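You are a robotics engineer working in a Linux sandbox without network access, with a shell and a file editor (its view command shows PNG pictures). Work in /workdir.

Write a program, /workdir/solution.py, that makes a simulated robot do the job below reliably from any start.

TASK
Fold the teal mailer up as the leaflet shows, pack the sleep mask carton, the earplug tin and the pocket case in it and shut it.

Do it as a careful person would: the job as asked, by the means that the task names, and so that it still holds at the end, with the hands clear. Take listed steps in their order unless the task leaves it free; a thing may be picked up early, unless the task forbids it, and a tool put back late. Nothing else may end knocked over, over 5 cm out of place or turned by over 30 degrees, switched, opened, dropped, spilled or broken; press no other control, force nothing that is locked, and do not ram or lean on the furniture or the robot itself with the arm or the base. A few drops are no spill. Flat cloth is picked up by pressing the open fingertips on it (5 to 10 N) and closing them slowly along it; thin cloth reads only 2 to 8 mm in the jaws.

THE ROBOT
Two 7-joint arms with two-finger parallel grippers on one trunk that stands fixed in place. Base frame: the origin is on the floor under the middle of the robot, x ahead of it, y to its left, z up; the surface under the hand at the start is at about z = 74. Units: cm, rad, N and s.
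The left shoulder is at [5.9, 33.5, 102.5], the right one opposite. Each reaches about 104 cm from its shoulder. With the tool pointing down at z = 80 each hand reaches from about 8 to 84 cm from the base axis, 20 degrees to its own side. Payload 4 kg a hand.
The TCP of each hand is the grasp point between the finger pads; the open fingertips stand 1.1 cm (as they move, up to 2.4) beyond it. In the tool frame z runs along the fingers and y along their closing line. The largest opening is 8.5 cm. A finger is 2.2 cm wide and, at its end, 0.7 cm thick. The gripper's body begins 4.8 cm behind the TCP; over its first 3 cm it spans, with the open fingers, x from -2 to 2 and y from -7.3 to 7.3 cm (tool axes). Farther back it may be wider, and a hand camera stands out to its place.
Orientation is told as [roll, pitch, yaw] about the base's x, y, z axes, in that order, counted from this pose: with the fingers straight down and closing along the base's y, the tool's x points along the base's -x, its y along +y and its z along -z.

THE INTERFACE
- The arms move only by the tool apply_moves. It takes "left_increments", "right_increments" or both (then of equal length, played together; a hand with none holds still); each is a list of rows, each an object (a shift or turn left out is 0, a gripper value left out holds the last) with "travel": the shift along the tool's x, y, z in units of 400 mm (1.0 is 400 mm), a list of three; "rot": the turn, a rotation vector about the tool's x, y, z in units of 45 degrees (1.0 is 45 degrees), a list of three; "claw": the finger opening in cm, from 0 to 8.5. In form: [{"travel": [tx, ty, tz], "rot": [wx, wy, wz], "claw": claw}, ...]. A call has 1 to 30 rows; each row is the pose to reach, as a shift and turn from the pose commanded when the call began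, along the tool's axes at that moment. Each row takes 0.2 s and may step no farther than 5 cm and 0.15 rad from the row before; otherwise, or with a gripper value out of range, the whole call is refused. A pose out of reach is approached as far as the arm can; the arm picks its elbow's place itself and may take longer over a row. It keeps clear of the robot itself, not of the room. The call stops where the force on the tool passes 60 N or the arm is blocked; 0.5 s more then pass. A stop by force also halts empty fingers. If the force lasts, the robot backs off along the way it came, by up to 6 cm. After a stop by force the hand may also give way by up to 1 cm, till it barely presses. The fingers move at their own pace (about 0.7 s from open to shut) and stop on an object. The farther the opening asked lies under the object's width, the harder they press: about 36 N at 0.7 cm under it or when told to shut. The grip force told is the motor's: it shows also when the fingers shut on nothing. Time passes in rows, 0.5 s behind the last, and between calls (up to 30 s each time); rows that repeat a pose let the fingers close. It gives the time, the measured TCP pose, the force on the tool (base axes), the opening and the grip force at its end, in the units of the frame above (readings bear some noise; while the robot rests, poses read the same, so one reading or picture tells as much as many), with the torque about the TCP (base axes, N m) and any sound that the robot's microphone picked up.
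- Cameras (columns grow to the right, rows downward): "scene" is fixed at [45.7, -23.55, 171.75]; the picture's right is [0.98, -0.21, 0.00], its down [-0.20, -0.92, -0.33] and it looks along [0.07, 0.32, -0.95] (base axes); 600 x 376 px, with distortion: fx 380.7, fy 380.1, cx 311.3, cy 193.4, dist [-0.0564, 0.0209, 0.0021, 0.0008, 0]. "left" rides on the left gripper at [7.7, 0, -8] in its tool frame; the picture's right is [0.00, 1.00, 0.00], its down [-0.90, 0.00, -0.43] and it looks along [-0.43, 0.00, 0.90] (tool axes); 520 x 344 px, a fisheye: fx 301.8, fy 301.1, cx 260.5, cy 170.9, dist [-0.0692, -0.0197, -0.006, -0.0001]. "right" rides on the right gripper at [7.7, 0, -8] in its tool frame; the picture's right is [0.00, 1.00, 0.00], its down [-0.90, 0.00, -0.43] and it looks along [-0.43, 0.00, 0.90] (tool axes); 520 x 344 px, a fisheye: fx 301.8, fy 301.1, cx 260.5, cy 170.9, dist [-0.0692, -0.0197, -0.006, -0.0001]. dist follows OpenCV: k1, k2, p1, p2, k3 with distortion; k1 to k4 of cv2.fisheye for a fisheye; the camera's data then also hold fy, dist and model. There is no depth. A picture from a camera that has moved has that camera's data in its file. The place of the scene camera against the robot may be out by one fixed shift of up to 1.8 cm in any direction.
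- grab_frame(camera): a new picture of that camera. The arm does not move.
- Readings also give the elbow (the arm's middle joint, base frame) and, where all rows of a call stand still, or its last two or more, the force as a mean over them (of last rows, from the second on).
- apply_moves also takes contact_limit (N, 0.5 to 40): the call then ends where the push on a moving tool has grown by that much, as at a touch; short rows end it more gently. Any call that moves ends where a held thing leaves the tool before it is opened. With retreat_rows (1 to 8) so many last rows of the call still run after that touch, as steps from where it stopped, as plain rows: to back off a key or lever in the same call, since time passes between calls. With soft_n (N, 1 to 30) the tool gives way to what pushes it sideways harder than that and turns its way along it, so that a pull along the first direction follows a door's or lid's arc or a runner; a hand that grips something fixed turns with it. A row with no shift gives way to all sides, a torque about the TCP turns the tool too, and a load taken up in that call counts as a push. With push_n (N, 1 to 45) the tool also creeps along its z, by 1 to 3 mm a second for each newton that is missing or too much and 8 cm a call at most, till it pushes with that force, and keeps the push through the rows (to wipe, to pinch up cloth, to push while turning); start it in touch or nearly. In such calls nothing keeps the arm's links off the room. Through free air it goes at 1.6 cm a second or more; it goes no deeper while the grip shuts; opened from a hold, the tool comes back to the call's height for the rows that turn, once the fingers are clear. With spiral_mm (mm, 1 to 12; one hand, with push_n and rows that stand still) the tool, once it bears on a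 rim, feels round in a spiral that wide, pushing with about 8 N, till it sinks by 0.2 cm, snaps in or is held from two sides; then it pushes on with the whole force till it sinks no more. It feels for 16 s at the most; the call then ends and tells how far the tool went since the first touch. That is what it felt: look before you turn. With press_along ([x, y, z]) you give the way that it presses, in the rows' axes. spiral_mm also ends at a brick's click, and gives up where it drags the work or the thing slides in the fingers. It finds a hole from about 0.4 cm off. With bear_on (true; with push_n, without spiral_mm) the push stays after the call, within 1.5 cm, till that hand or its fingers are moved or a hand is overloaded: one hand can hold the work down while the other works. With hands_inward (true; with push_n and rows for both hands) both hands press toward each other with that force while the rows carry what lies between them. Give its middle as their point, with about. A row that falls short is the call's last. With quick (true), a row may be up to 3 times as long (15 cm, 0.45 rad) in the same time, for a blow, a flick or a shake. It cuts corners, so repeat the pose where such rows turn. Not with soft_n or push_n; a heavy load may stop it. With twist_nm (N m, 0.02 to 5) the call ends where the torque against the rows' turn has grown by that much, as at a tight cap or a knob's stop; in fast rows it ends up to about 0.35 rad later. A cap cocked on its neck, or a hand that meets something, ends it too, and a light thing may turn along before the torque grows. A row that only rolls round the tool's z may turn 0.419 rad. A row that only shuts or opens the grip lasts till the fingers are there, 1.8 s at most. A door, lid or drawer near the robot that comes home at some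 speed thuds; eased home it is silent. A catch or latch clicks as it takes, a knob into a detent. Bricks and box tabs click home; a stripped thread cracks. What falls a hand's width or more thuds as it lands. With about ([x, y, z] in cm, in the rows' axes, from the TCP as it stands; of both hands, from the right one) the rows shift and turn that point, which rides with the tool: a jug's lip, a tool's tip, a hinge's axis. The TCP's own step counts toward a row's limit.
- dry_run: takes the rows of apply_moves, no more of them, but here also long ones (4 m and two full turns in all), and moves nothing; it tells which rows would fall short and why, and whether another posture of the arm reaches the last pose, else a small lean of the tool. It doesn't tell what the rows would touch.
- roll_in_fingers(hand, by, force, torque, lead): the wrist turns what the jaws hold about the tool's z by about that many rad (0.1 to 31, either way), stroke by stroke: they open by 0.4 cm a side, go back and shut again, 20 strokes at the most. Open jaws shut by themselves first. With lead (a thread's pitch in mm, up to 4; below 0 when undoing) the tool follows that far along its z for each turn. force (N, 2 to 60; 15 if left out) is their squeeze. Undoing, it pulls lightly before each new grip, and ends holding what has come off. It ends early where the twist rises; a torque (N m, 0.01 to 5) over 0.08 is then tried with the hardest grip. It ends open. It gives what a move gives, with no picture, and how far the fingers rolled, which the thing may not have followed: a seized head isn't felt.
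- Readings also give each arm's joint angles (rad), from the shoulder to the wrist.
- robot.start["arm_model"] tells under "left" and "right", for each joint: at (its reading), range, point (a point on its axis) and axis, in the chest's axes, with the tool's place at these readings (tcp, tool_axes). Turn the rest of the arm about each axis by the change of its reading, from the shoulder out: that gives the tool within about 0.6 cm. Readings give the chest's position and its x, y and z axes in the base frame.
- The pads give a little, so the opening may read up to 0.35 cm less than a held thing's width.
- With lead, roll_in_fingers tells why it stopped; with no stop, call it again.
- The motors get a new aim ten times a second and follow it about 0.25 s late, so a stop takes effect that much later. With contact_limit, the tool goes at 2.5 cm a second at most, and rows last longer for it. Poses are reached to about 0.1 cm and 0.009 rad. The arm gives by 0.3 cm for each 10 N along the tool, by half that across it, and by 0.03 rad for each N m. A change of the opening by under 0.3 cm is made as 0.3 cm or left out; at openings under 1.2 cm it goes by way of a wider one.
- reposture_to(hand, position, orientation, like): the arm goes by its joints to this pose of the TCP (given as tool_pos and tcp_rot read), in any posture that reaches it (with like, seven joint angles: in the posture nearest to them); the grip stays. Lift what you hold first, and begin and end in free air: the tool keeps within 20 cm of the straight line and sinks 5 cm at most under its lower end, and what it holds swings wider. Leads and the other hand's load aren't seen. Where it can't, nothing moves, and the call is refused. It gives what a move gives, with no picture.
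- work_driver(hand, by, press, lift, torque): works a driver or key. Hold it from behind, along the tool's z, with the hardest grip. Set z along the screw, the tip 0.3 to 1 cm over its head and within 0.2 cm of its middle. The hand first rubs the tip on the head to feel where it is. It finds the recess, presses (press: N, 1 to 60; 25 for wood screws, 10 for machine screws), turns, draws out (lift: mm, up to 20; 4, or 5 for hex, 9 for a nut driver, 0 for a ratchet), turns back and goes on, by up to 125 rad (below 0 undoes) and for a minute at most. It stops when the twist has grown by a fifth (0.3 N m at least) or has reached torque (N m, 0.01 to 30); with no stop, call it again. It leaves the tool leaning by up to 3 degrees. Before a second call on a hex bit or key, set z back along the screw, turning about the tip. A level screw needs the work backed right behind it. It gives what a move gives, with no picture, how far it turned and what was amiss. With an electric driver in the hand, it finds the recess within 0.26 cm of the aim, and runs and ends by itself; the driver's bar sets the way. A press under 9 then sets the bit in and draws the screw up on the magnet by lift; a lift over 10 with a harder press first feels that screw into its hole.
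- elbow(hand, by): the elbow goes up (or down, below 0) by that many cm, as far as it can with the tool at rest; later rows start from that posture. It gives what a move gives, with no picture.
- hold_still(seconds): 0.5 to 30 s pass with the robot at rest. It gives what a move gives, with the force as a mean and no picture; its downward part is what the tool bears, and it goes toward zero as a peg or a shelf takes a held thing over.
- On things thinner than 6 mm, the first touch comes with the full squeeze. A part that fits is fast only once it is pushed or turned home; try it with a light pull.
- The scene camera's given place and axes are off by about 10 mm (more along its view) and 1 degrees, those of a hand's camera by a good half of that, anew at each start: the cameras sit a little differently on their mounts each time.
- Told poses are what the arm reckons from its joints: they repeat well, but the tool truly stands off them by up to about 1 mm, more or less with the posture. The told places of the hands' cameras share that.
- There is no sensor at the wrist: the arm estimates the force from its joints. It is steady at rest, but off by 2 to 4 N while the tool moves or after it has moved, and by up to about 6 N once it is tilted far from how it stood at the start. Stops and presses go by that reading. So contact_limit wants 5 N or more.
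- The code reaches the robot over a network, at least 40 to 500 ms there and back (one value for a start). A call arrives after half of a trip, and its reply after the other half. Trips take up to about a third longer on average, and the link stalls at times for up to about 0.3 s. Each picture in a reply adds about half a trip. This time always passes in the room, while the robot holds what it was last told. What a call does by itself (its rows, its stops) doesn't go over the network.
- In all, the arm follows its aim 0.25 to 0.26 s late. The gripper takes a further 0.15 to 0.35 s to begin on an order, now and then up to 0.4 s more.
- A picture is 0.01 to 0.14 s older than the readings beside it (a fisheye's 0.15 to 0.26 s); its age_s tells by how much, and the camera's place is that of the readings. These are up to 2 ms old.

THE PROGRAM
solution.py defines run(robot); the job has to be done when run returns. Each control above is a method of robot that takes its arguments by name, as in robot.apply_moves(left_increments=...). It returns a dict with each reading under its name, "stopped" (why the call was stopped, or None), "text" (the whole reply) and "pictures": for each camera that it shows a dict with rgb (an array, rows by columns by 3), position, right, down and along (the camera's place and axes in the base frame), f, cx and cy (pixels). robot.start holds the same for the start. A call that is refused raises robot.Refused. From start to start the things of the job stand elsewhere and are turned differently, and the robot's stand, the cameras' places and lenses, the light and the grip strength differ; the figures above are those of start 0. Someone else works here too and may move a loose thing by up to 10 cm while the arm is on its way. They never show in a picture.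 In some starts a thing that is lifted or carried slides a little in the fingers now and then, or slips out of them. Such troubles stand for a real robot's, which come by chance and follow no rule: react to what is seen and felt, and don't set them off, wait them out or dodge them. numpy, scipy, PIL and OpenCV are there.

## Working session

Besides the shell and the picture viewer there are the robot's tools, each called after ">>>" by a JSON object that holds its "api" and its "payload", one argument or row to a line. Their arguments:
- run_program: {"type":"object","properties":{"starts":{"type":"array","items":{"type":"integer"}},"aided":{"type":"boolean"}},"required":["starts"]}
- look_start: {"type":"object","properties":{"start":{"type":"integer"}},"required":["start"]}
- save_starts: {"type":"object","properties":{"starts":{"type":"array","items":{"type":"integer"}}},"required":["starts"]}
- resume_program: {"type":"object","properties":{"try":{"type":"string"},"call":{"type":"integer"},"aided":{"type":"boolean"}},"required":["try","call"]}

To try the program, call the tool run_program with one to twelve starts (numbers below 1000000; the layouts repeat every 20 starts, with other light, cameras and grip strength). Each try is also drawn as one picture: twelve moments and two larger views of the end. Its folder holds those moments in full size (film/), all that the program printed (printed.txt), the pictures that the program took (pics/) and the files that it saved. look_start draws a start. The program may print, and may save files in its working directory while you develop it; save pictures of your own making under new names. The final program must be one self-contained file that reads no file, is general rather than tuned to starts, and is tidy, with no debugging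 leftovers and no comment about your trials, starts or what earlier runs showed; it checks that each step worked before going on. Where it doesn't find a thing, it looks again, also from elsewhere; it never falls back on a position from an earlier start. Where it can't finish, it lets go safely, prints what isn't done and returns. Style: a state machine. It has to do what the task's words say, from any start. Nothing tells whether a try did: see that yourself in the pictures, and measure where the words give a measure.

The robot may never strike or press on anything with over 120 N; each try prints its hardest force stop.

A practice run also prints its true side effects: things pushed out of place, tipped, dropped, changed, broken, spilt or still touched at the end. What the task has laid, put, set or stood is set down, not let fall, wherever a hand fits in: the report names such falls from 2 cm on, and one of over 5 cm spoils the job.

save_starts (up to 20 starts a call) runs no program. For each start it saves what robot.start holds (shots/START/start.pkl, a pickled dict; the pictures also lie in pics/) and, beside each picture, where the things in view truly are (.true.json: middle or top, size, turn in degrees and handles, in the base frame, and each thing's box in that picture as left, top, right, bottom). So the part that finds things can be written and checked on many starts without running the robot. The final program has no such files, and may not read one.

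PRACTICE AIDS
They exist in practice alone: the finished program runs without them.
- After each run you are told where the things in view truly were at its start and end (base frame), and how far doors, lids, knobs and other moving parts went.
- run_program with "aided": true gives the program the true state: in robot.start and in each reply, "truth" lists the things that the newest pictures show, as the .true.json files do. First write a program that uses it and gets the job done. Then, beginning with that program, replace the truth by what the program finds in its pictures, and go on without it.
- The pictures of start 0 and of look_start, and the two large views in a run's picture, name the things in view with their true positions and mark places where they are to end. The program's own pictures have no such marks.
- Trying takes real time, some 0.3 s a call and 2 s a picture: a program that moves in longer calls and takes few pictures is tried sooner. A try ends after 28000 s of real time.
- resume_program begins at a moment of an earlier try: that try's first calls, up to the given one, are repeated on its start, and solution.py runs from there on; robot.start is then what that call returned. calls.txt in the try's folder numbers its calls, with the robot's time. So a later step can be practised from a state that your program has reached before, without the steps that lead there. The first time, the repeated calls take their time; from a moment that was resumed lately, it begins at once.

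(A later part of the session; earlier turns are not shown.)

```bash
cd /workdir; cat src/c_vision.py src/d_things.py
```

```text
# ---------------------------------------------------------------- pictures

class Picture:
    """A hand camera's picture, with the camera's place corrected by its mounting error."""

    def __init__(self, side, data, error):
        self.side, self.rgb = side, np.asarray(data["rgb"], np.float32)
        self.told = np.array(data["position"], float), np.array([data[k] for k in ("right", "down", "along")]).T
        self.focal, self.centre = vec(data["f"], data.get("fy", data["f"])), vec(data["cx"], data["cy"])
        self.dist = np.array(data["dist"], float)[:4]
        self.mount(error)
        red, green, blue = cv2.GaussianBlur(self.rgb, (0, 0), 0.8).transpose(2, 0, 1)
        self.light, self.greener = (red + green + blue) / 3, green - red
        self.white = np.percentile(self.light, 90)
        hue = (np.minimum(green, 1.25 * blue) - red) / (green + red + 0.06 * self.white)
        redder = cv2.morphologyEx((red - green) / (red + green + 0.2 * self.white), cv2.MORPH_TOPHAT, np.ones((9, 9)))
        self.cut = cv2.GaussianBlur(np.clip((redder - 0.04) / 0.12, 0, 1), (0, 0), 1.5)
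        self.teal = np.clip((hue - 0.1) / 0.14, 0, 1) * np.clip((1.5 * green - blue) / (0.2 * green + 1), 0, 1)

    def mount(self, error):
        position, axes = self.told
        self.position, self.axes = position + axes @ error[:3], axes @ cv2.Rodrigues(np.radians(error[3:]))[0]

    def project(self, points):
        c = (np.asarray(points, float) - self.position) @ self.axes
        radius = np.hypot(c[..., 0], c[..., 1]) + 1e-9
        angle = np.minimum(np.arctan2(radius, c[..., 2]), 1.3)
        bent = angle * np.polyval(np.r_[self.dist[::-1], 1], angle ** 2)
        return c[..., :2] * (bent / radius)[..., None] * self.focal + self.centre

    def sees(self, pixels, margin=3):
        height, width = self.light.shape
        inside = np.all((pixels > margin) & (pixels < vec(width - 1, height - 1) - margin), axis=-1)
        return inside & (np.linalg.norm((pixels - self.centre) / self.focal, axis=-1) < 0.88)

    @staticmethod
    def sample(image, pixels):
        pixels = np.ascontiguousarray(pixels, np.float32)
        return cv2.remap(image, pixels[..., 0], pixels[..., 1], cv2.INTER_LINEAR, borderMode=cv2.BORDER_REPLICATE)

    def from_above(self, image, grid):
        """An image laid on a grid of points in the room, and where the picture covers that grid."""
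        pixels = self.project(grid)
        return self.sample(image, pixels), self.sees(pixels)


def level_grid(xs, ys, z):
    x, y = np.meshgrid(xs, ys, indexing="ij")
    return np.stack([x, y, np.full(x.shape, z)], axis=-1)


# ---------------------------------------------------------------- the mailer's shape

CARD = 0.27
HALF_U, HALF_V = 5.65, 8.83          # the floor panel, from its middle to its creases
WALL, EAR_V, LID, LID_V = 6.3, 8.5, 10.95, 7.7
RIM = WALL + CARD / 2                # height of the lid's crease

Panel = namedtuple("Panel", "parent hinge outward outline")


def cut_pattern():
    """The flat blank: each panel with its parent, a point of its crease, its direction and its convex outline."""
    def across(*half):
        return list(half) + [(u, -v) for u, v in reversed(half)]

    panels = {
        "floor": Panel(None, (0, 0), (1, 0), across((-HALF_U, HALF_V), (HALF_U, HALF_V))),
        "front": Panel("floor", (-HALF_U, 0), (-1, 0), across((-HALF_U, EAR_V), (-11.9, EAR_V))),
        "back": Panel("floor", (HALF_U, 0), (1, 0), across((HALF_U, EAR_V), (11.95, EAR_V))),
        "lid": Panel("back", (11.95, 0), (1, 0), across((11.95, LID_V), (22.9, LID_V))),
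        "tuck": Panel("lid", (22.9, 0), (1, 0), across((22.9, 7.2), (26.5, 7.2), (27.9, 6.6), (28.5, 5.2))),
    }
    for side in HAND:
        def add(name, parent, hinge, outline):
            panels[name, side] = Panel(parent, (0, hinge * side), (0, side), [(u, v * side) for u, v in outline])

        for name, end in (("front", -1), ("back", 1)):
            add(name + " ear", name, EAR_V,
                [(u * end, v) for u, v in ((5.9, EAR_V), (5.9, 13.65), (10.1, 13.65), (11.6, 11.0), (11.6, EAR_V))])
        add("outer", "floor", HALF_V, [(-5.65, HALF_V), (-5.65, 15.13), (5.65, 15.13), (5.65, HALF_V)])
        add("strip", ("outer", side), 15.13, [(-5.2, 15.13), (-5.2, 15.83), (5.2, 15.83), (5.2, 15.13)])
        add("inner", ("strip", side), 15.83, [(-5.2, 15.83), (-5.1, 22.0), (5.1, 22.0), (5.2, 15.83)])
        add("wing", "lid", LID_V, [(12.3, LID_V), (13.1, 9.9), (14.8, 11.85), (16.8, 12.95), (20.3, 12.95), (22.1, LID_V)])
    return {name: Panel(p.parent, vec(*p.hinge, 0), vec(*p.outward, 0), np.c_[p.outline, np.zeros(len(p.outline))])
            for name, p in panels.items()}


PANELS = cut_pattern()
POSE_KEYS = ("x", "y", "yaw")


def outline_samples(name, spacing):
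    """Points along a panel's outline, the outward direction at each, and whether the card is cut there."""
    corners = PANELS[name].outline
    creases = [p for key, p in PANELS.items() if p.parent == name or (key == name and p.parent)]
    points, normals = [], []
    for a, b in zip(corners, np.roll(corners, -1, axis=0)):
        count = max(1, int(round(np.linalg.norm(b - a) / spacing)))
        normal = unit(np.cross(b - a, UP))
        points += [a + (b - a) * (i + 0.5) / count for i in range(count)]
        normals += [normal * np.sign(normal @ (a - corners.mean(axis=0)))] * count
    points = np.array(points)
    cut = np.all([abs((points - p.hinge) @ p.outward) > 0.01 for p in creases], axis=0)
    return points, np.array(normals), cut


SAMPLES = {name: outline_samples(name, 0.7) for name in PANELS}
CUTS = {name: points[cut] for name, (points, _, cut) in SAMPLES.items()}
CONTOURS = {name: np.array([a + (b - a) * t for a, b in zip(p.outline, np.roll(p.outline, -1, axis=0))
                            for t in np.arange(0, 1, 1 / np.ceil(np.linalg.norm(b - a) / 5))])
            for name, p in PANELS.items()}


def place_panels(state):
    """For a state (x, y, yaw and the angle of each crease), each panel's rotation and shift from the flat blank."""
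    placed = {"floor": (turn("z", state["yaw"]), vec(state["x"], state["y"], TABLE + CARD / 2))}
    for name, panel in PANELS.items():
        if panel.parent:
            R, t = placed[panel.parent]
            if state[name]:
                fold = turn((panel.outward[1], -panel.outward[0], 0), state[name])
                R, t = R @ fold, t + R @ (panel.hinge - fold @ panel.hinge)
            placed[name] = R, t
    return placed


def silhouette(picture, placed, scale=0.5):
    mask = np.zeros([int(n * scale) for n in picture.light.shape], np.uint8)
    contours = [CONTOURS[name] @ R.T + t for name, (R, t) in placed.items()]
    pixels = np.round(((picture.project(np.vstack(contours)) + 0.5) * scale - 0.5) * 8).astype(np.int32)
    for polygon in np.split(pixels, np.cumsum([len(c) for c in contours])[:-1]):
        cv2.fillPoly(mask, [polygon], 1, shift=3)
    return mask


def hidden(points, eye, placed):
    """Which points some panel hides from the eye."""
    covered = np.zeros(len(points), bool)
    for name, (R, t) in placed.items():
        p, e = (points - t) @ R, (eye - t) @ R
        crosses = (p[:, 2] * e[2] < 0) & (abs(p[:, 2]) > 0.05)
        hits = p[crosses] + (e - p[crosses]) * (p[crosses, 2] / (p[crosses, 2] - e[2]))[:, None]
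        corners = PANELS[name].outline
        edges, to_hits = np.roll(corners, -1, axis=0) - corners, hits[:, None] - corners
        turns = edges[:, 0] * to_hits[..., 1] - edges[:, 1] * to_hits[..., 0]
        covered[crosses] |= np.all(turns > 0, axis=1) | np.all(turns < 0, axis=1)
    return covered


# ---------------------------------------------------------------- fitting the shape to pictures

def evidence(picture):
    """Per pixel, at half size: positive on teal, negative on bright ground, nearly neutral on the dark fingers."""
    bright = np.clip((picture.light / picture.white - 0.25) / 0.2, 0.12, 1)
    return cv2.resize(picture.teal - (1 - picture.teal) * bright, None, fx=0.5, fy=0.5, interpolation=cv2.INTER_AREA)


def fit_outline(pictures, state, spans):
    """Search each key of `spans` within that distance of its value.

    The silhouette has to cover just the teal, and the card's cut edges have to lie on thin brown lines.
    """
    maps, start, state = [evidence(p) for p in pictures], state, dict(state)

    def score(trial):
        placed = place_panels(trial)
        cuts = np.vstack([CUTS[name] @ R.T + t for name, (R, t) in placed.items()])
        cuts = cuts[cuts[:, 2] > TABLE + 2.5]
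        total = -10 * sum(((trial[k] - start[k]) / spans[k]) ** 2 for k in spans)
        for picture, image in zip(pictures, maps):
            total += cv2.sumElems(image * silhouette(picture, placed))[0]
            if len(cuts):
                total += 10 * np.multiply(*picture.from_above(picture.cut, cuts[None])).sum()
        return total

    best = score(state)
    for width in (1.0, 1.0, 0.4, 0.15):
        for key, span in spans.items():
            for value in state[key] + np.linspace(-1, 1, 2 * max(4, int(span * width / 5))) * span * width:
                trial = {**state, key: value}
                possible = key in POSE_KEYS or -70 < value < (94 if key == "lid" else 112)
                if possible and abs(value - start[key]) <= 1.2 * span and (gain := score(trial)) > best:
                    state, best = trial, gain
    return state, best


def match_edges(picture, placed, reach):
    """Where the teal ends near each visible edge: (panel, points on it, pixels, normals, weights) for each panel."""
    mask = silhouette(picture, placed, 1.0)
    steps = np.arange(-reach - 2, reach + 2.5, 0.5)
    matches = []
    for name, (R, t) in placed.items():
        points, normals, cut = SAMPLES[name]
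        face = points + UP * CARD / 2 * np.sign(((picture.position - t) @ R)[2])
        world, outward = face @ R.T + t, normals @ R.T
        pixels = picture.project(world)
        along = picture.project(world + 0.1 * np.cross(R[:, 2], outward)) - pixels
        across = along[:, ::-1] * vec(1, -1) / (np.linalg.norm(along, axis=1, keepdims=True) + 1e-9)
        inward = np.sum((picture.project(world - outward) - pixels) * across, axis=1)
        across *= -np.sign(inward)[:, None]
        cut_face = np.sum((picture.project((2 * points - face) @ R.T + t) - pixels) * across, axis=1)
        free = picture.sample(mask, (pixels + 3 * across)[None])[0] == 0
        use = picture.sees(pixels) & (abs(inward) > 1.5) & (free | (cut & (cut_face > 1.5)))
        use &= ~hidden(world, picture.position, placed)
        if not use.any():
            continue
        lines = pixels[use, None] + across[use, None] * steps[:, None]
        teal, greener = picture.sample(picture.teal, lines), picture.sample(picture.greener, lines)
        drop = (teal[:, :-8] + teal[:, 1:-7] + teal[:, 2:-6] - teal[:, 6:-2] - teal[:, 7:-1] - teal[:, 8:]) / 3
        liked = drop * (1 - 0.4 * (steps[4:-4] / reach) ** 2)
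        near = abs(steps[4:-4] - steps[4:-4][liked.argmax(axis=1), None]) <= 2
        weight = np.maximum(greener[:, 3:-5] - greener[:, 5:-3], 0) ** 3 * near + 1e-9 * near
        offset = np.sum(weight * steps[4:-4], axis=1) / weight.sum(axis=1)
        found = np.max(drop * near, axis=1) > 0.4
        matches.append((name, face[use], pixels[use] + across[use] * offset[:, None], across[use], found))
    return matches


def fit_edges(pictures, state, spans, errors=None, reaches=(10, 7, 5, 3, 3)):
    """Refine the keys of `spans` on the card's edges; with `errors`, also the cameras' mounting errors.

    Returns the state and the share of the expected edge points that were found in place.
    """
    keys = list(spans)
    cameras = list(errors or ())
    values = np.r_[[state[k] for k in keys], [e for side in cameras for e in errors[side]]]
    start, sigma = values.copy(), np.r_[[min(5, spans[k]) for k in keys], ([0.5] * 3 + [0.6] * 3) * len(cameras)]

    def apply(v):
        for picture in pictures if cameras else ():
            picture.mount(v[len(keys):].reshape(-1, 6)[cameras.index(picture.side)])
        return place_panels({**state, **dict(zip(keys, v))})

    def misses(v):
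        placed = apply(v)
        return np.concatenate([np.zeros(0)] + [
            np.sum((picture.project(face @ placed[name][0].T + placed[name][1]) - pixels) * across, axis=1)
            for picture, (name, face, pixels, across, _) in matches])

    for reach in reaches:
        placed = apply(values)
        matches = [(picture, match) for picture in pictures for match in match_edges(picture, placed, reach)]
        found = np.concatenate([np.zeros(0, bool)] + [match[4] for _, match in matches])
        miss = misses(values)
        jacobian = np.array([(misses(values + 0.02 * d) - miss) / 0.02 for d in np.eye(len(values))]).T
        change = np.zeros(len(values))
        for _ in range(6):
            weight = 0.25 * found / (1 + ((miss + jacobian @ change) / (0.3 * reach)) ** 2) ** 2
            change = -np.linalg.solve((jacobian.T * weight) @ jacobian + np.diag(sigma ** -2.0),
                                      (jacobian.T * weight) @ miss + (values - start) / sigma ** 2)
        values = values + change
    support = np.sum(found & (abs(misses(values)) < 2)) / max(len(found), 30)
    for i, side in enumerate(cameras):
        errors[side] = values[len(keys):].reshape(-1, 6)[i]
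    return {**state, **dict(zip(keys, values))}, support


def flat_blank(x=0.0, y=0.0, yaw=0.0):
    return {"x": x, "y": y, "yaw": yaw, **{name: 0.0 for name in PANELS if name != "floor"}}


def find_mailer(pictures, state):
    """Search the whole table for a mailer folded as in `state`. Returns a rough state, or None."""
    grid = level_grid(np.arange(10, 90, 0.5), np.arange(-45, 80, 0.5), TABLE + CARD)
    teal = np.max([np.multiply(*p.from_above(p.teal, grid)) for p in pictures], axis=0) > 0.5
    count, labels, stats, _ = cv2.connectedComponentsWithStats(teal.astype(np.uint8))
    if count < 2 or stats[1:, cv2.CC_STAT_AREA].max() < 400:
        return None
    middle = grid[labels == 1 + stats[1:, cv2.CC_STAT_AREA].argmax()].mean(axis=0)
    trials = []
    for yaw in range(-180, 180, 30):
        placed = place_panels({**state, "x": 0.0, "y": 0.0, "yaw": yaw})
        offset = np.vstack([SAMPLES[name][0] @ R.T + t for name, (R, t) in placed.items()]).mean(axis=0)
        trial = {**state, "x": middle[0] - offset[0], "y": middle[1] - offset[1], "yaw": yaw}
        trials.append(fit_outline(pictures, trial, {"yaw": 18, "x": 5, "y": 5}))
    return fit_outline(pictures, max(trials, key=lambda trial: trial[1])[0], {"yaw": 8, "x": 3, "y": 3})[0]


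# ---------------------------------------------------------------- the table and the three things

def find_table_edge(pictures):
    """The x at which the dark floor gives way to the bright table top, or None."""
    xs = np.arange(6, 50, 0.25)
    grid = level_grid(xs, np.arange(-25, 50, 1.0), TABLE)
    votes = np.zeros(len(xs) - 4)
    for picture in pictures:
        light, seen = picture.from_above(picture.light, grid)
        plain = seen & (picture.from_above(picture.teal, grid)[0] < 0.3)
        step = (light[4:] > 1.4 * light[:-4]) & (light[4:] > 0.45 * picture.white)
        votes += np.sum(step & plain[4:] & plain[:-4], axis=1)
    votes = np.convolve(votes, [1, 2, 3, 2, 1], "same") / 9
    return xs[votes.argmax() + 2] if votes.max() > 40 else None


Thing = namedtuple("Thing", "length width grip symmetry upper lower")
Place = namedtuple("Place", "x y yaw top")

THICK, TRAY_FLOOR = 1.8, 0.4
THINGS = {                           # the outline that shows, and how far under the top its far and near edges lie
    "carton": Thing(9.5, 4.8, grip=4.8, symmetry=180, upper=0.1, lower=1.9),
    "tin": Thing(4.8, 4.8, grip=5.3, symmetry=15, upper=0.1, lower=0.1),
    "case": Thing(3.35, 3.35, grip=3.5, symmetry=90, upper=0.6, lower=1.7),
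}


def likeness(picture, name):
    """Per pixel, from 0 to 1, how much the colour is that of the navy carton, the orange tin or the purple case."""
    ground = (picture.light > 0.6 * picture.white) & (picture.teal < 0.1)
    rgb = cv2.GaussianBlur(picture.rgb, (0, 0), 1.0) / np.median(picture.rgb[ground], axis=0) + 0.02
    red, green, blue = rgb.transpose(2, 0, 1)

    def above(value, low, high):
        return np.clip((value - low) / (high - low), 0, 1)

    def near(image, size):
        return cv2.dilate(cv2.blur(image, (5, 5)), np.ones((size, size)))

    orange = above(red / blue, 1.5, 2.8) * above(red, 0.5, 0.7)
    if name == "tin":
        return orange
    navy = above(blue / np.maximum(red, green), 1.2, 1.45)
    darker = (1 - green / cv2.morphologyEx(green, cv2.MORPH_CLOSE, np.ones((101, 101)))) * (1 - picture.teal)
    if name == "carton":
        return np.maximum(navy, near(navy, 17) * above(darker, 0.35, 0.65))
    purple = above(np.minimum(red, blue) / green, 1.01, 1.07) * above(darker, 0.05, 0.15)
    shiny = 0.7 * above(darker, 0.2, 0.45) * above(green, 0.12, 0.2) * (1 - near(orange, 21))
    return np.max([purple, shiny, near(purple, 17) * above(darker, 0.35, 0.65)], axis=0) * (1 - near(navy, 9))


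def rim(name):
    """Points round a thing's outline and the outward direction at each."""
    length, width = THINGS[name][:2]
    if name == "tin":
        normals = np.array([[*cos_sin(angle), 0] for angle in range(0, 360, 10)])
        return normals * length / 2, normals
    normals = np.repeat([(1, 0, 0), (-1, 0, 0), (0, 1, 0), (0, -1, 0)], 9, axis=0)
    along = np.tile(np.linspace(-0.8, 0.8, 9), 4)[:, None] * normals[:, [1, 0, 2]]
    return (normals + along) * vec(length / 2, width / 2, 0), normals


def find_thing(pictures, name, near, within, top=TRAY_FLOOR + THICK, least=0.42):
    """A thing's place in a square round `near`, or None. Several pictures also tell how high it lies."""
    thing, maps, (points, normals), cell = THINGS[name], [likeness(p, name) for p in pictures], rim(name), 0.25
    grid = level_grid(*[np.arange(c - within - 6, c + within + 6, cell) for c in near[:2]], TABLE + top - thing.upper)
    views = [p.from_above(m, grid) for p, m in zip(pictures, maps)]
    plan = (sum(m * seen for m, seen in views) / np.maximum(sum(seen for _, seen in views), 1)).astype(np.float32)
    trials = []
    for yaw in range(0, thing.symmetry, 10):
        kernel = np.zeros((61, 61), np.float32)
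        for offset in (-0.9, -0.5, 0.7, 1.1):
            cells = np.round((points + offset * normals) @ turn("z", yaw).T / cell).astype(int) + 30
            np.add.at(kernel, (cells[:, 0], cells[:, 1]), -np.sign(offset))
        match = cv2.filter2D(plan, -1, kernel)[24:-24, 24:-24]
        trials.append((match.max(), *grid[24:-24, 24:-24].reshape(-1, 3)[match.argmax(), :2], yaw, top))

    def contrast(place, band):
        R = turn("z", place[2])
        outline, outward = vec(*place[:2], TABLE + place[3]) + points @ R.T, normals @ R.T
        steps = []
        for picture, image in zip(pictures, maps):
            faces_us = np.sum((picture.position - outline) * outward, axis=1, keepdims=True) > 0
            offsets = band * vec(-1, -0.6, -0.2, 0.2, 0.6, 1)[:, None, None] * outward
            values, seen = picture.from_above(image, outline - UP * np.where(faces_us, thing.lower, thing.upper) + offsets)
            steps.append((values[:3].mean(axis=0) - values[3:].mean(axis=0))[seen.all(axis=0)])
        steps = np.concatenate(steps)
        return steps.sum() / max(len(steps), 0.7 * len(points)) - (0.02 if len(pictures) > 1 else 1) * (place[3] - top) ** 2

    place = vec(*max(trials)[1:])
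    for band in (1.4, 0.5):
        simplex = place + band * np.vstack([np.zeros(4), np.diag([0.8, 0.8, 10, 0.4])])
        place = minimize(lambda p: -contrast(p, band), place, method="Nelder-Mead",
                         options=dict(initial_simplex=simplex, xatol=0.02, fatol=0.001)).x
    CONTRAST.append(contrast(place, 0.5))
    return Place(*place) if contrast(place, 0.5) > least else None


CONTRAST = []


def tray_outline(places):
    """The tray lies across the carton, with the tin in its middle and the other two at its ends."""
    carton, tin, case = (vec(*places[name][:2]) for name in THINGS)
    axis = vec(*cos_sin(places["carton"].yaw + 90))
    axis *= np.sign(axis @ (tin + case - 2 * carton))
    middle = np.median([carton + 7.4 * axis, tin, case - 7.1 * axis], axis=0)
    return Frame(*middle, places["carton"].yaw).world(
        [(7.3 * a, 12.3 * b, 0) for k in np.linspace(-1, 1, 25) for a, b in ((k, 1), (k, -1), (1, k), (-1, k))])[:, :2]


def grasp_frame(name, places):
    """Where to take a thing: a frame on it, u pointing away from the hand's camera, with room for both fingers."""
    thing, place = THINGS[name], places[name]
    others = [Frame(*p[:3]).world(rim(other)[0] * 1.05) for other, p in places.items() if other != name]
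    fingers = [(u, side * (thing.grip / 2 + out), 0) for u in (-1.1, 0, 1.1) for out in (0.5, 1.4) for side in HAND]

    def merit(frame):
        room = [np.linalg.norm(frame.world(fingers)[:, None] - outline, axis=2).min() for outline in others]
        return min([1.2] + room) - 0.002 * abs(frame.yaw + 30)

    yaws = 12 - (12 - place.yaw) % thing.symmetry - np.arange(0, 180, thing.symmetry)
    return max((Frame(place.x, place.y, yaw) for yaw in yaws), key=merit)
```

```bash
cd /workdir; cat src/e_moves.py
```

```text
# ---------------------------------------------------------------- hand poses in the mailer's frame

LID_RAISED = 47                      # a hand under the lid at this angle passes over the things on the tray


def hinged(angle, along, under=0.0):
    """(outward, up) from a crease to a point `along` a panel raised by `angle` and `under` its outer face."""
    c, s = cos_sin(angle)
    return along * c + under * s, along * s - under * c


def sweep(start, end, step=8.0):
    """Evenly spaced values or tuples from start to end."""
    return np.linspace(start, end, 1 + max(1, int(np.ceil(np.max(np.abs(np.subtract(end, start))) / step))))


def open_tips(opening, x=0.0, y=0.0):
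    return x, y, tip_length(max(opening, 1.0))


def view(side, target, twist, distance, ahead=0.0, left=0.0):
    """The hand's camera looks at a point of the room from that distance."""
    def make(more_ahead, more_left):
        R = tool(twist, ahead + more_ahead, left + more_left)
        return Pose(target - R @ (distance * unit((-0.23, 0, 1)) + vec(7.7, 0, -8)), R, 8.5)

    return within_reach(side, target, make)


def on_front_edge(frame, first, second, lean=0.0):
    """The two open fingertips in front of the front wall's crease, each at its (outward, up)."""
    a, b = vec(-HALF_U - first[0], -4.6, first[1]), vec(-HALF_U - second[0], 4.6, second[1])
    y, x = unit(b - a), -vec(cos_sin(lean)[0], 0, cos_sin(lean)[1])
    x = unit(x - y * (x @ y))
    return frame.pose((a + b) / 2, np.c_[x, y, np.cross(x, y)], 8.5, open_tips(8.5, -1.1))


def on_front_wall(frame, side, angle=90.0, along=3.0, claw=None, forward=0.0):
    """The jaws astride the front wall, which stands at that angle."""
    def pose(lean, angle=90.0, along=3.0, forward=0.0):
        (out, up), (twist, v) = hinged(angle, along), (270, 3.3) if side == LEFT else (-90, -2.5)
        return frame.pose((-HALF_U - out - forward, v, CARD / 2 + up), turn("y", angle - 90) @ tool(twist, 0, lean), claw)

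    return pose(roomy_lean(pose) if side == LEFT else -38, angle, along, forward)


def behind_back_wall(frame, angle, v=-5.0):
    """The shut right hand, from the right, on the outer face of the lid and, past upright, of the back wall."""
    out, up = hinged(angle, np.interp(angle, (95, 125), (9.0, 5.8)), np.interp(angle, (95, 157), (1.2, 0.9)))
    R = tool(np.interp(angle, (LID_RAISED, 85), (-62, 0)), np.interp(angle, (LID_RAISED, 85, 125, 157), (0, 20, 20, 5)),
             -np.interp(angle, (60, 95, 135), (78, 68, 35)))
    return frame.pose((HALF_U + out, v, CARD / 2 + up), R, 0)


def behind_flap(frame, side, end, crease, along, angle, lean, swing, gap=0.0):
    """The shut hand, from its side, on the outer face of an ear or wing whose upright crease is at (u, v, z)."""
    c, s = cos_sin(angle)
    out, inward = hinged(angle, along, CARD / 2 + 0.6 * abs(c) + 0.45 * abs(s) + gap)
    R = turn("z", side * np.interp(angle, (70, 150), (0, swing))) @ tool(110 if side == LEFT else -90, 0, lean * side)
    return frame.pose((end * (crease[0] - inward), side * (crease[1] + out), crease[2]), R, 0)


def under_side_flap(frame, side, angle):
    """The inner finger's back carries the free edge of a side flap, which is raised by that angle.

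    The left hand is rolled while it leans, or its elbow would swing out to the room's wall.
    """
    lean, opening = np.interp(angle, (24, 62), (52, 0)), np.interp(angle, (45, 70), (0, 5))
    twist = np.interp(angle, (24, 42, 60), (60, 30, 0)) if side == LEFT else 0.0
    (out, up), (c, s) = hinged(angle, 13.17, CARD / 2), cos_sin(twist)
    back = (opening / 2 + 0.9) * c + 1.1 * s
    return frame.pose((0, side * (HALF_V + out), CARD / 2 + up), tool(twist, 0, lean * side), opening,
                      (back * s, -side * back * c, tip_length(max(opening, 1.0)) - np.interp(angle, (45, 70), (2.7, 2.3))))


def rolling(frame, side, v, z):
    """The tip of the inner finger at (v, z), the jaws 5 cm open."""
    return frame.pose((0, side * v, z), tool(0), 5, open_tips(5, 0, -side * 2.85))


def astride_roll(frame, side, opening, z, roll=0.0):
    """The jaws astride a side wall, the outer finger on its outer face."""
    return frame.pose((0, side * (HALF_V + CARD / 2 - max(opening, 0.9) / 2), z), tool(0, 0, side * roll), opening,
                      open_tips(opening))


def on_back_ear(frame, side, back, above=0.0, claw=None):
    """The jaws astride a folded back ear, the back wall standing at that angle."""
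    swing = turn("y", 90 - back)
    R = swing @ tool(0, -20)
    return frame.pose(vec(HALF_U, side * 8.65, CARD / 2) + swing @ vec(-2.9, 0, 3.0) - above * R[:, 2], R, claw)


def on_lid_edge(frame, side, back, claw):
    """The jaws astride the upright lid, near its top corner on that side."""
    R = tool(90 * side, 0, 25 * side)
    return frame.pose(vec(HALF_U, side * 5.3, 16.1) - back * R[:, 2], R, claw)


def lid_and_tuck(lid, tuck):
    """In (u, z): the tuck's crease, and the directions and outer normals of the lid and the tuck."""
    def direction(angle):
        c, s = cos_sin(angle)
        return vec(-s, c), vec(c, s)

    return vec(HALF_U, RIM) + LID * direction(lid)[0], direction(lid), direction(lid + tuck)


def on_tuck(frame, lid, tuck, v=-5.2, claw=None):
    """The level right hand pinches the tuck from the right."""
    crease, _, (along, _) = lid_and_tuck(lid, tuck)
    (u, z), x = crease + 4.3 * along, -vec(along[0], 0, along[1])
    return frame.pose((u, v, z), np.c_[x, np.cross((0, 1, 0), x), (0, 1, 0)], claw)


def spanning(frame, first, second):
    """The right hand's fingertips at two points (u, z), from the first toward the second."""
    opening, way = min(8.5, np.linalg.norm(second - first)), unit(second - first)
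    u, z = first + way * opening / 2
    R = turn("y", -np.degrees(np.arctan2(way[1], way[0]))) @ tool(-90, 0, -20)
    return frame.pose((u, 2.5, z), R, opening, open_tips(opening, -1.1))


def cage(frame, lid, tuck, along, tuck_gap=0.0, lid_gap=0.0):
    """One fingertip on the outer face of the tuck, the other on that of the lid."""
    crease, (lid_way, lid_out), (tuck_way, tuck_out) = lid_and_tuck(lid, tuck)
    return spanning(frame, crease + along * tuck_way + (CARD / 2 + tuck_gap) * tuck_out,
                    crease - 3.3 * lid_way + (CARD / 2 + lid_gap) * lid_out)


def on_lid(frame, lid, height=0.0):
    """The rear fingertip on the lid, the other out in front of the box."""
    crease, (way, out), _ = lid_and_tuck(lid, 0)
    point = crease - 3.3 * way + CARD / 2 * out + (0, height)
    return spanning(frame, point + (-6, 0.3), point)


def on_thing(frame, name, point, claw=None):
    """The right hand's jaws on a thing whose foot is at that point. The tin goes near the lid, so the hand leans off it."""
    lean = 15 if name == "tin" else 3
    return frame.pose(np.add(point, (0, 0, 0.4 + 1.1 * cos_sin(lean)[1])), tool(0, -lean), claw,
                      open_tips(THINGS[name].grip))
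```

```bash
cd /workdir; sed -n 1,330p src/f_job.py
```

```text
# ---------------------------------------------------------------- the state machine

SIDE_LEAN = {LEFT: 45, RIGHT: 64}    # the left elbow has to keep off the room's wall
PACKED_AT = {"carton": (0.5, CARD), "tin": (2.4, CARD + THICK), "case": (-2.3, CARD + THICK)}    # u and foot


def both(name):
    return [(name, side) for side in HAND]


def ears(side):
    return [("back ear", side), ("front ear", side)]


def roll(side):
    return [("outer", side), ("strip", side), ("inner", side)]


class Job:
    """Each state does one step and checks it. After trouble the hands let go, look again and repeat the state."""

    STATES = [                       # the step, what it acts on, and the creases that it moves
        ("survey", (), []),
        ("find_tray", (), []),
        ("square_up", (), []),
        ("raise_front_wall", (), ["front"] + both("front ear")),
        ("raise_back_wall", (), ["back", "front"]),
        ("crease_back_wall", (), ["back"] + both("back ear")),
        ("fold_ears", (LEFT,), ["front", "back"] + ears(LEFT)),
        ("fold_ears", (RIGHT,), ["front", "back"] + ears(RIGHT)),
        ("roll_side", (RIGHT,), roll(RIGHT) + ["front", "back"]),
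        ("roll_side", (LEFT,), roll(LEFT)),
        *[("pack", (name,), []) for name in THINGS],
        ("fold_wing", (LEFT,), ["lid", ("wing", LEFT)]),
        ("fold_wing", (RIGHT,), ["lid", ("wing", RIGHT)]),
        ("shut_lid", (), ["lid", "tuck"]),
    ]
    TRIES = 5

    def __init__(self, robot):
        self.robot, self.arms = robot, Arms(robot)
        self.errors = {side: np.zeros(6) for side in HAND}
        self.box, self.edge, self.tray, self.places = flat_blank(), None, None, {}
        self.state, self.tries = 0, 0

    def run(self):
        while self.state < len(self.STATES):
            try:
                self.step(*self.STATES[self.state])
                self.state, self.tries = self.state + 1, 0
            except (Trouble, self.robot.Refused) as trouble:
                print(f"{self.STATES[self.state][0]}: {trouble}")
                self.arms.let_go()
                self.tries += 1
                if self.tries == self.TRIES:
                    print("Not done:", ", ".join(name for name, _, _ in self.STATES[self.state:]))
                    return
        print("The mailer is folded, packed and shut.")

    def step(self, name, subject, creases):
        self.arms.start_afresh()
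        if self.tries and self.tray is not None:
            self.look({crease: 100 for crease in creases}, aheads=(8, -16))
        getattr(self, name)(*subject)

    # ------------------------------------------------------------ looking

    @property
    def frame(self):
        return Frame(self.box["x"], self.box["y"], self.box["yaw"])

    def shoot(self, side):
        reply = self.arms.listen(self.robot.grab_frame(camera=HAND[side]))
        return Picture(side, reply["pictures"][HAND[side]], self.errors[side])

    def look(self, spans=None, sides=HAND, target=(2, 0, 5), aheads=(-16,)):
        """Photograph the mailer with the free hands and measure its place and the angles in `spans`."""
        arms, pictures = self.arms, []
        for ahead in aheads:
            arms.play({side: arms.way_home(side)[:not pictures]
                       + [view(side, self.frame.world(target), 75 * side, 34, ahead, 34 * side)] for side in sides})
            pictures += [self.shoot(side) for side in sides]
        self.measure(pictures, spans or {})

    def measure(self, pictures, spans):
        """Fit the mailer near its expected state; if that fits badly, it may have been moved, so search the table."""
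        def fit(state):
            return fit_edges(pictures, fit_outline(pictures, state, spans)[0], spans)

        spans = {"x": 2.0, "y": 2.0, "yaw": 6.0, **spans}
        box, support = fit(self.box)
        if support < 0.6:
            box, support = max((box, support), fit(find_mailer(pictures, box) or box), key=lambda pair: pair[1])
        self.box = box
        if support < 0.35:
            raise Trouble("the mailer does not look as expected")
        return support

    def expect(self, crease, least):
        if self.box[crease] < least:
            raise Trouble(f"{crease} stands at only {self.box[crease]:.0f} degrees")

    def locate(self, near):
        """Photograph a spot on the table from three sides. Returns the names of the loose things found round it."""
        arms, pictures = self.arms, []
        arms.move(RIGHT, arms.way_home(RIGHT)[0])
        for twist, ahead, left in ((-170, 0, 0), (-90, 0, 20), (-10, -12, 0)):
            arms.move(RIGHT, view(RIGHT, vec(*near[:2], TABLE + 2), twist, 35, ahead, left))
            pictures.append(self.shoot(RIGHT))
        found = {name: find_thing(pictures, name, near, 18) for name in (THINGS if self.tray is None else self.places)}
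        self.places.update({name: place for name, place in found.items() if place})
        return {name for name in found if found[name]}

    def search(self, name):
        """Look for a thing where it was last seen, then all over the right half of the table."""
        spots = [self.places[name]] if name in self.places else []
        for spot in spots + [(self.edge + x, y) for y in (-18, 0, -34) for x in (24, 10, 38)]:
            if name in self.locate(spot) or name in self.places and self.in_box(name):
                return
        raise Trouble(f"the {name} is not in sight")

    def in_box(self, name):
        u, v, _ = self.frame.local((*self.places[name][:2], 0))
        return abs(u) < HALF_U - 1 and abs(v) < HALF_V - 2

    # ------------------------------------------------------------ where the mailer has room

    def clear_of_tray(self, x, y, yaw):
        """The pose, moved to the left as far as the low parts of the mailer need to pass the tray."""
        placed = place_panels({**self.box, "x": x, "y": y, "yaw": yaw})
        card = np.vstack([SAMPLES[name][0] @ R.T + t for name, (R, t) in placed.items()])
        gaps = self.tray[:, None] - card[card[:, 2] < TABLE + 3, :2]
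        return vec(x, y + np.max(gaps[abs(gaps[..., 0]) < 1.0, 1] + 1.0, initial=0.0), yaw)

    def route(self, x, y=14.0, count=12):
        """Poses from where the mailer lies to its working place at that x, square to the robot."""
        start = vec(self.box["x"], self.box["y"], wrap(self.box["yaw"]))
        return np.array([start] + [self.clear_of_tray(*pose)
                                   for pose in np.linspace(start, self.clear_of_tray(x, y, 0.0), count)[1:]])

    def box_route(self, y):
        return self.route(max(45.0, self.edge + 15), y)

    # ------------------------------------------------------------ moves that several states share

    def press(self, side, point, R, depth, claw=0, slide=0.0):
        """Come down on a flat panel and hold it to the table."""
        at = open_tips(claw)
        low = vec(*point, CARD + 1.1 * abs(R[2, 0]) + (claw / 2 + 0.45) * abs(R[2, 1]))
        self.arms.move(side, self.frame.pose(low + 9 * UP, R, claw, at), self.frame.pose(low + UP, R, claw, at))
        self.arms.move(side, self.frame.pose(low, R, claw, at),
                       self.frame.pose(low + (slide, 0, -depth), R, claw, at), step=0.5)
        if self.arms.force(side)[2] < 8:
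            raise Trouble("the hand does not bear on the card")

    def unpress(self, side):
        self.arms.move(side, self.arms.shift(side, 2.5 * UP), step=0.7)

    def pinch(self, side):
        if not 0.12 < self.arms.grip(side, 0) < 0.75:
            raise Trouble("no card between the jaws")

    def take_front_wall(self, side):
        """Pinch the front wall and hold it upright."""
        forward = 3.5 * cos_sin(self.box["front"])[0]
        self.arms.move(side, *[on_front_wall(self.frame, side, 90, z, 6, forward) for z in (19, 4)],
                       on_front_wall(self.frame, side, claw=6))
        self.pinch(side)
        self.box["front"] = 90

    def leave_front_wall(self, side):
        self.arms.grip(side, 4)
        self.arms.move(side, on_front_wall(self.frame, side, along=13))
        self.box["front"] = 89 if self.box["outer", RIGHT] > 80 else 84

    def hold_at_working_place(self, side, y=14.0):
        """Take the box by its front wall and draw it over the table to that y, or as near as the tray allows."""
        self.take_front_wall(side)
        route = self.box_route(y)
        self.arms.move(side, *[on_front_wall(Frame(*pose), side) for pose in route[1:]], step=1.5)
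        self.box.update(zip(POSE_KEYS, route[-1]))

    def move_box(self, y):
        route = self.box_route(y)
        if np.any(abs(route[-1] - route[0]) > (3, 2, 8)):
            self.hold_at_working_place(RIGHT, y)
            self.leave_front_wall(RIGHT)
            self.look()
            self.arms.rest(*HAND)

    def fold_flap(self, side, end, crease, along, start, most, swing, sag=0.0):
        """Push an ear or a wing round its upright crease, far enough that it springs back to square.

        `sag` tells how far outside the crease's place the flap begins, as its wall leans outward.
        """
        def pose(angle, gap=0.0, by=(0, 0, 0)):
            p, R, claw = behind_flap(self.frame, side, end, crease, along, angle, SIDE_LEAN[side], swing, gap)
            return Pose(p + self.frame.axes @ np.add(by, (end * np.interp(angle, (50, 130), (sag, 0)), 0, 0)), R, claw)

        start = min(start, 0)
        self.arms.move(side, pose(start, 1.8, (0, 3 * side, 7)), pose(start, 1.8, (0, 3 * side, 1)), pose(start, 1.8),
                       *map(pose, sweep(start, most, 12)), step=3)
        if self.tries:
            self.arms.wait(4 * self.tries)
        self.arms.move(side, *map(pose, sweep(most - 15, 50, 20)), pose(50, 0, (0, 3 * side, 4)))

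    # ------------------------------------------------------------ states: getting ready

    def survey(self):
        """Find the mailer, learn from it how the hand cameras truly sit, and find the table's edge."""
        arms, offset = self.arms, 4 * self.tries * (-1) ** self.tries
        arms.play({side: [Pose(vec(33 + abs(offset), 24 * side + 4 + offset, 110), tool(10 * side), 8.5)] for side in HAND})
        pictures = [self.shoot(side) for side in HAND]
        self.box = find_mailer(pictures, flat_blank())
        if self.box is None:
            raise Trouble("the mailer is not in sight")
        for side in HAND:
            arms.rest(-side)
            for twist, ahead in ((10, 0), (90, 0), (175, -5)):
                arms.move(side, view(side, self.frame.world((5, 0, 0)), twist * side, 38, ahead))
                pictures.append(self.shoot(side))
        self.box, support = fit_edges(pictures, self.box, {"x": 3, "y": 3, "yaw": 5}, self.errors, (16, 12, 8, 5, 3, 3))
        self.edge = find_table_edge(pictures)
        if support < 0.7 or self.edge is None:
            self.errors = {side: np.zeros(6) for side in HAND}
            raise Trouble("the pictures do not agree")

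    def find_tray(self):
        """Find the three things and from them the tray, which the mailer has to keep off."""
        self.search("tin")
        self.locate(self.places["tin"])
        for name in THINGS:
            if name not in self.places:
                self.search(name)
        self.tray = tray_outline(self.places)

    def square_up(self):
        """Slide the flat blank, under a fingertip of each hand, until its lid points away from the robot."""
        arms = self.arms
        for _ in range(10):
            self.look(target=(5, 0, 0))
            route = self.route(self.edge + 15.3)
            change = route - route[0]
            if np.all(abs(change[-1]) < (0.8, 1.2, 4)):
                return
            route = route[0] + 1.15 * change[np.all(abs(change) < (12, 12, 36), axis=1)]
            corners = [vec(8.5 * a, 10.8 * b, 0) for a in (1, -1) for b in (1, -1)]
            corner = max(corners, key=lambda c: (turn("z", route[:, 2].mean()) @ c)[1])

            def tips(poses, z):
                def tip(side, place):
                    return within_reach(side, place, lambda ahead, left: Frame().pose(
                        place - TABLE * UP, tool(45 * side, ahead, left), 0))

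                return {side: [tip(side, Frame(*pose).world(side * corner + z * UP)) for pose in poses] for side in HAND}

            arms.play(tips(route[:1], 9))
            arms.play(tips(route[:1], 1.2))
            arms.play(tips(route[:1], -0.2), step=0.4)
            arms.play(tips(route, -0.2), step=1.0)
            arms.play(tips(route[-1:], 2), step=0.7)
            self.box.update(zip(POSE_KEYS, route[0] + 0.85 * (route[-1] - route[0])))
        raise Trouble("the blank does not follow the fingers")

    # ------------------------------------------------------------ states: folding

    def raise_front_wall(self):
        """The left hand pins the floor; the right one works its fingertips under the front wall and lifts it."""
        arms = self.arms
        if self.box["front"] > 50:
            return
        if self.tries:
            self.square_up()
        arms.play({LEFT: [self.frame.pose((6, 5, 20), tool(180, 28, 28), 0)], RIGHT: arms.way_home(RIGHT)})
        arms.swing_elbow(LEFT, [-0.5, 1.05, -0.45, 1.1, 0.2, 1.9, 0.1])
        self.press(LEFT, (3.2, 2), tool(180, 32, 28), 1.4, slide=-0.7)
        arms.move(RIGHT, view(RIGHT, self.frame.world((-8, 0, 0)), -20, 27, 0, -20))
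        self.measure([self.shoot(RIGHT)], {})
        frame, edge = self.frame, 6.25
        arms.move(RIGHT, *[on_front_edge(frame, (edge + 1, z), (edge + 1.5, z)) for z in (9, 0.5)])
        arms.move(RIGHT, on_front_edge(frame, (edge + 1, -0.25), (edge + 1.5, -0.25)), step=0.3)
        z, r = frame.local(arms.point(RIGHT, open_tips(8.5, -1.1)))[2] - 0.03, edge - 0.6
        arms.move(RIGHT, on_front_edge(frame, (edge + 1, z), (edge + 1.5, z)),
                  on_front_edge(frame, (r, z - 0.1), (r + 0.5, z)), step=0.4)
        arms.move(RIGHT, on_front_edge(frame, (r - 0.1, z + 1), (r + 0.5, z)),
                  on_front_edge(frame, (r + 0.5, z + 1), (r - 0.1, z)),
                  on_front_edge(frame, (r + 0.4, z + 0.6), (r - 0.2, z + 0.6)), pace=0.04)

        def carrying(angle):
            c, s = cos_sin(angle)
            tip = (np.interp(angle, (60, 90), (r, 5.0)) * c,
                   np.interp(angle, (60, 90), (edge, 5.2)) * s - np.interp(angle, (22, 60, 90), (1.1, 1.2, 0)))
            return on_front_edge(frame, tip, tip, np.interp(angle, (15, 70), (0, 10)))

        arms.move(RIGHT, *map(carrying, sweep(22, 158, 10)), step=0.8)
        arms.wait(25)
        arms.move(RIGHT, *map(carrying, sweep(150, 90, 15)))
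        arms.move(RIGHT, *[on_front_edge(frame, tip, tip, 10) for tip in ((3, 6), (edge, 8))], step=2)
        arms.move(RIGHT, frame.pose((-8, -18, 18), tool(-20, 0, -20), 8.5))
        self.unpress(LEFT)
        arms.start_afresh()
        self.box.update({"front": 85, ("front ear", LEFT): -30, ("front ear", RIGHT): -30})
        self.look({"front": 85, ("front ear", LEFT): 30, ("front ear", RIGHT): 30})
        self.expect("front", 50)

    def raise_back_wall(self):
        """Lift the blank by its front wall so that a finger gets under the lid, and fold the back wall upright."""
        arms, frame = self.arms, self.frame
        if self.box["back"] > 40:
            return
        waiting = behind_back_wall(frame, LID_RAISED, -19)
        self.take_front_wall(LEFT)
        arms.move(RIGHT, waiting._replace(p=waiting.p + 12 * UP), waiting)
        down, tilt = arms.goal[LEFT], turn(frame.axes[:, 0], -12)
        if arms.move(LEFT, Pose(down.p + 15.5 * UP, tilt @ down.R, None), step=2, carrying=True):
            raise Trouble("the blank slipped out of the jaws")
        arms.move(RIGHT, behind_back_wall(frame, LID_RAISED), step=2.5)
        arms.move(LEFT, down._replace(p=down.p + 6 * UP), down, step=1.5)
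        self.leave_front_wall(LEFT)
        lean = roomy_lean(lambda lean: frame.pose((-0.2, 1, 0), tool(270, -8, lean)))
        self.press(LEFT, (-0.2, 1), tool(270, -8, lean), 0.8)
        arms.move(RIGHT, *[behind_back_wall(frame, a) for a in sweep(LID_RAISED, 97)])
        arms.wait(4)
        arms.move(RIGHT, *[behind_back_wall(frame, a) for a in sweep(90, LID_RAISED)], waiting)
        self.unpress(LEFT)
        self.box.update(front=84, back=47)
        self.look({"front": 15, "back": 47})
        self.expect("back", 40)

    def crease_back_wall(self):
```

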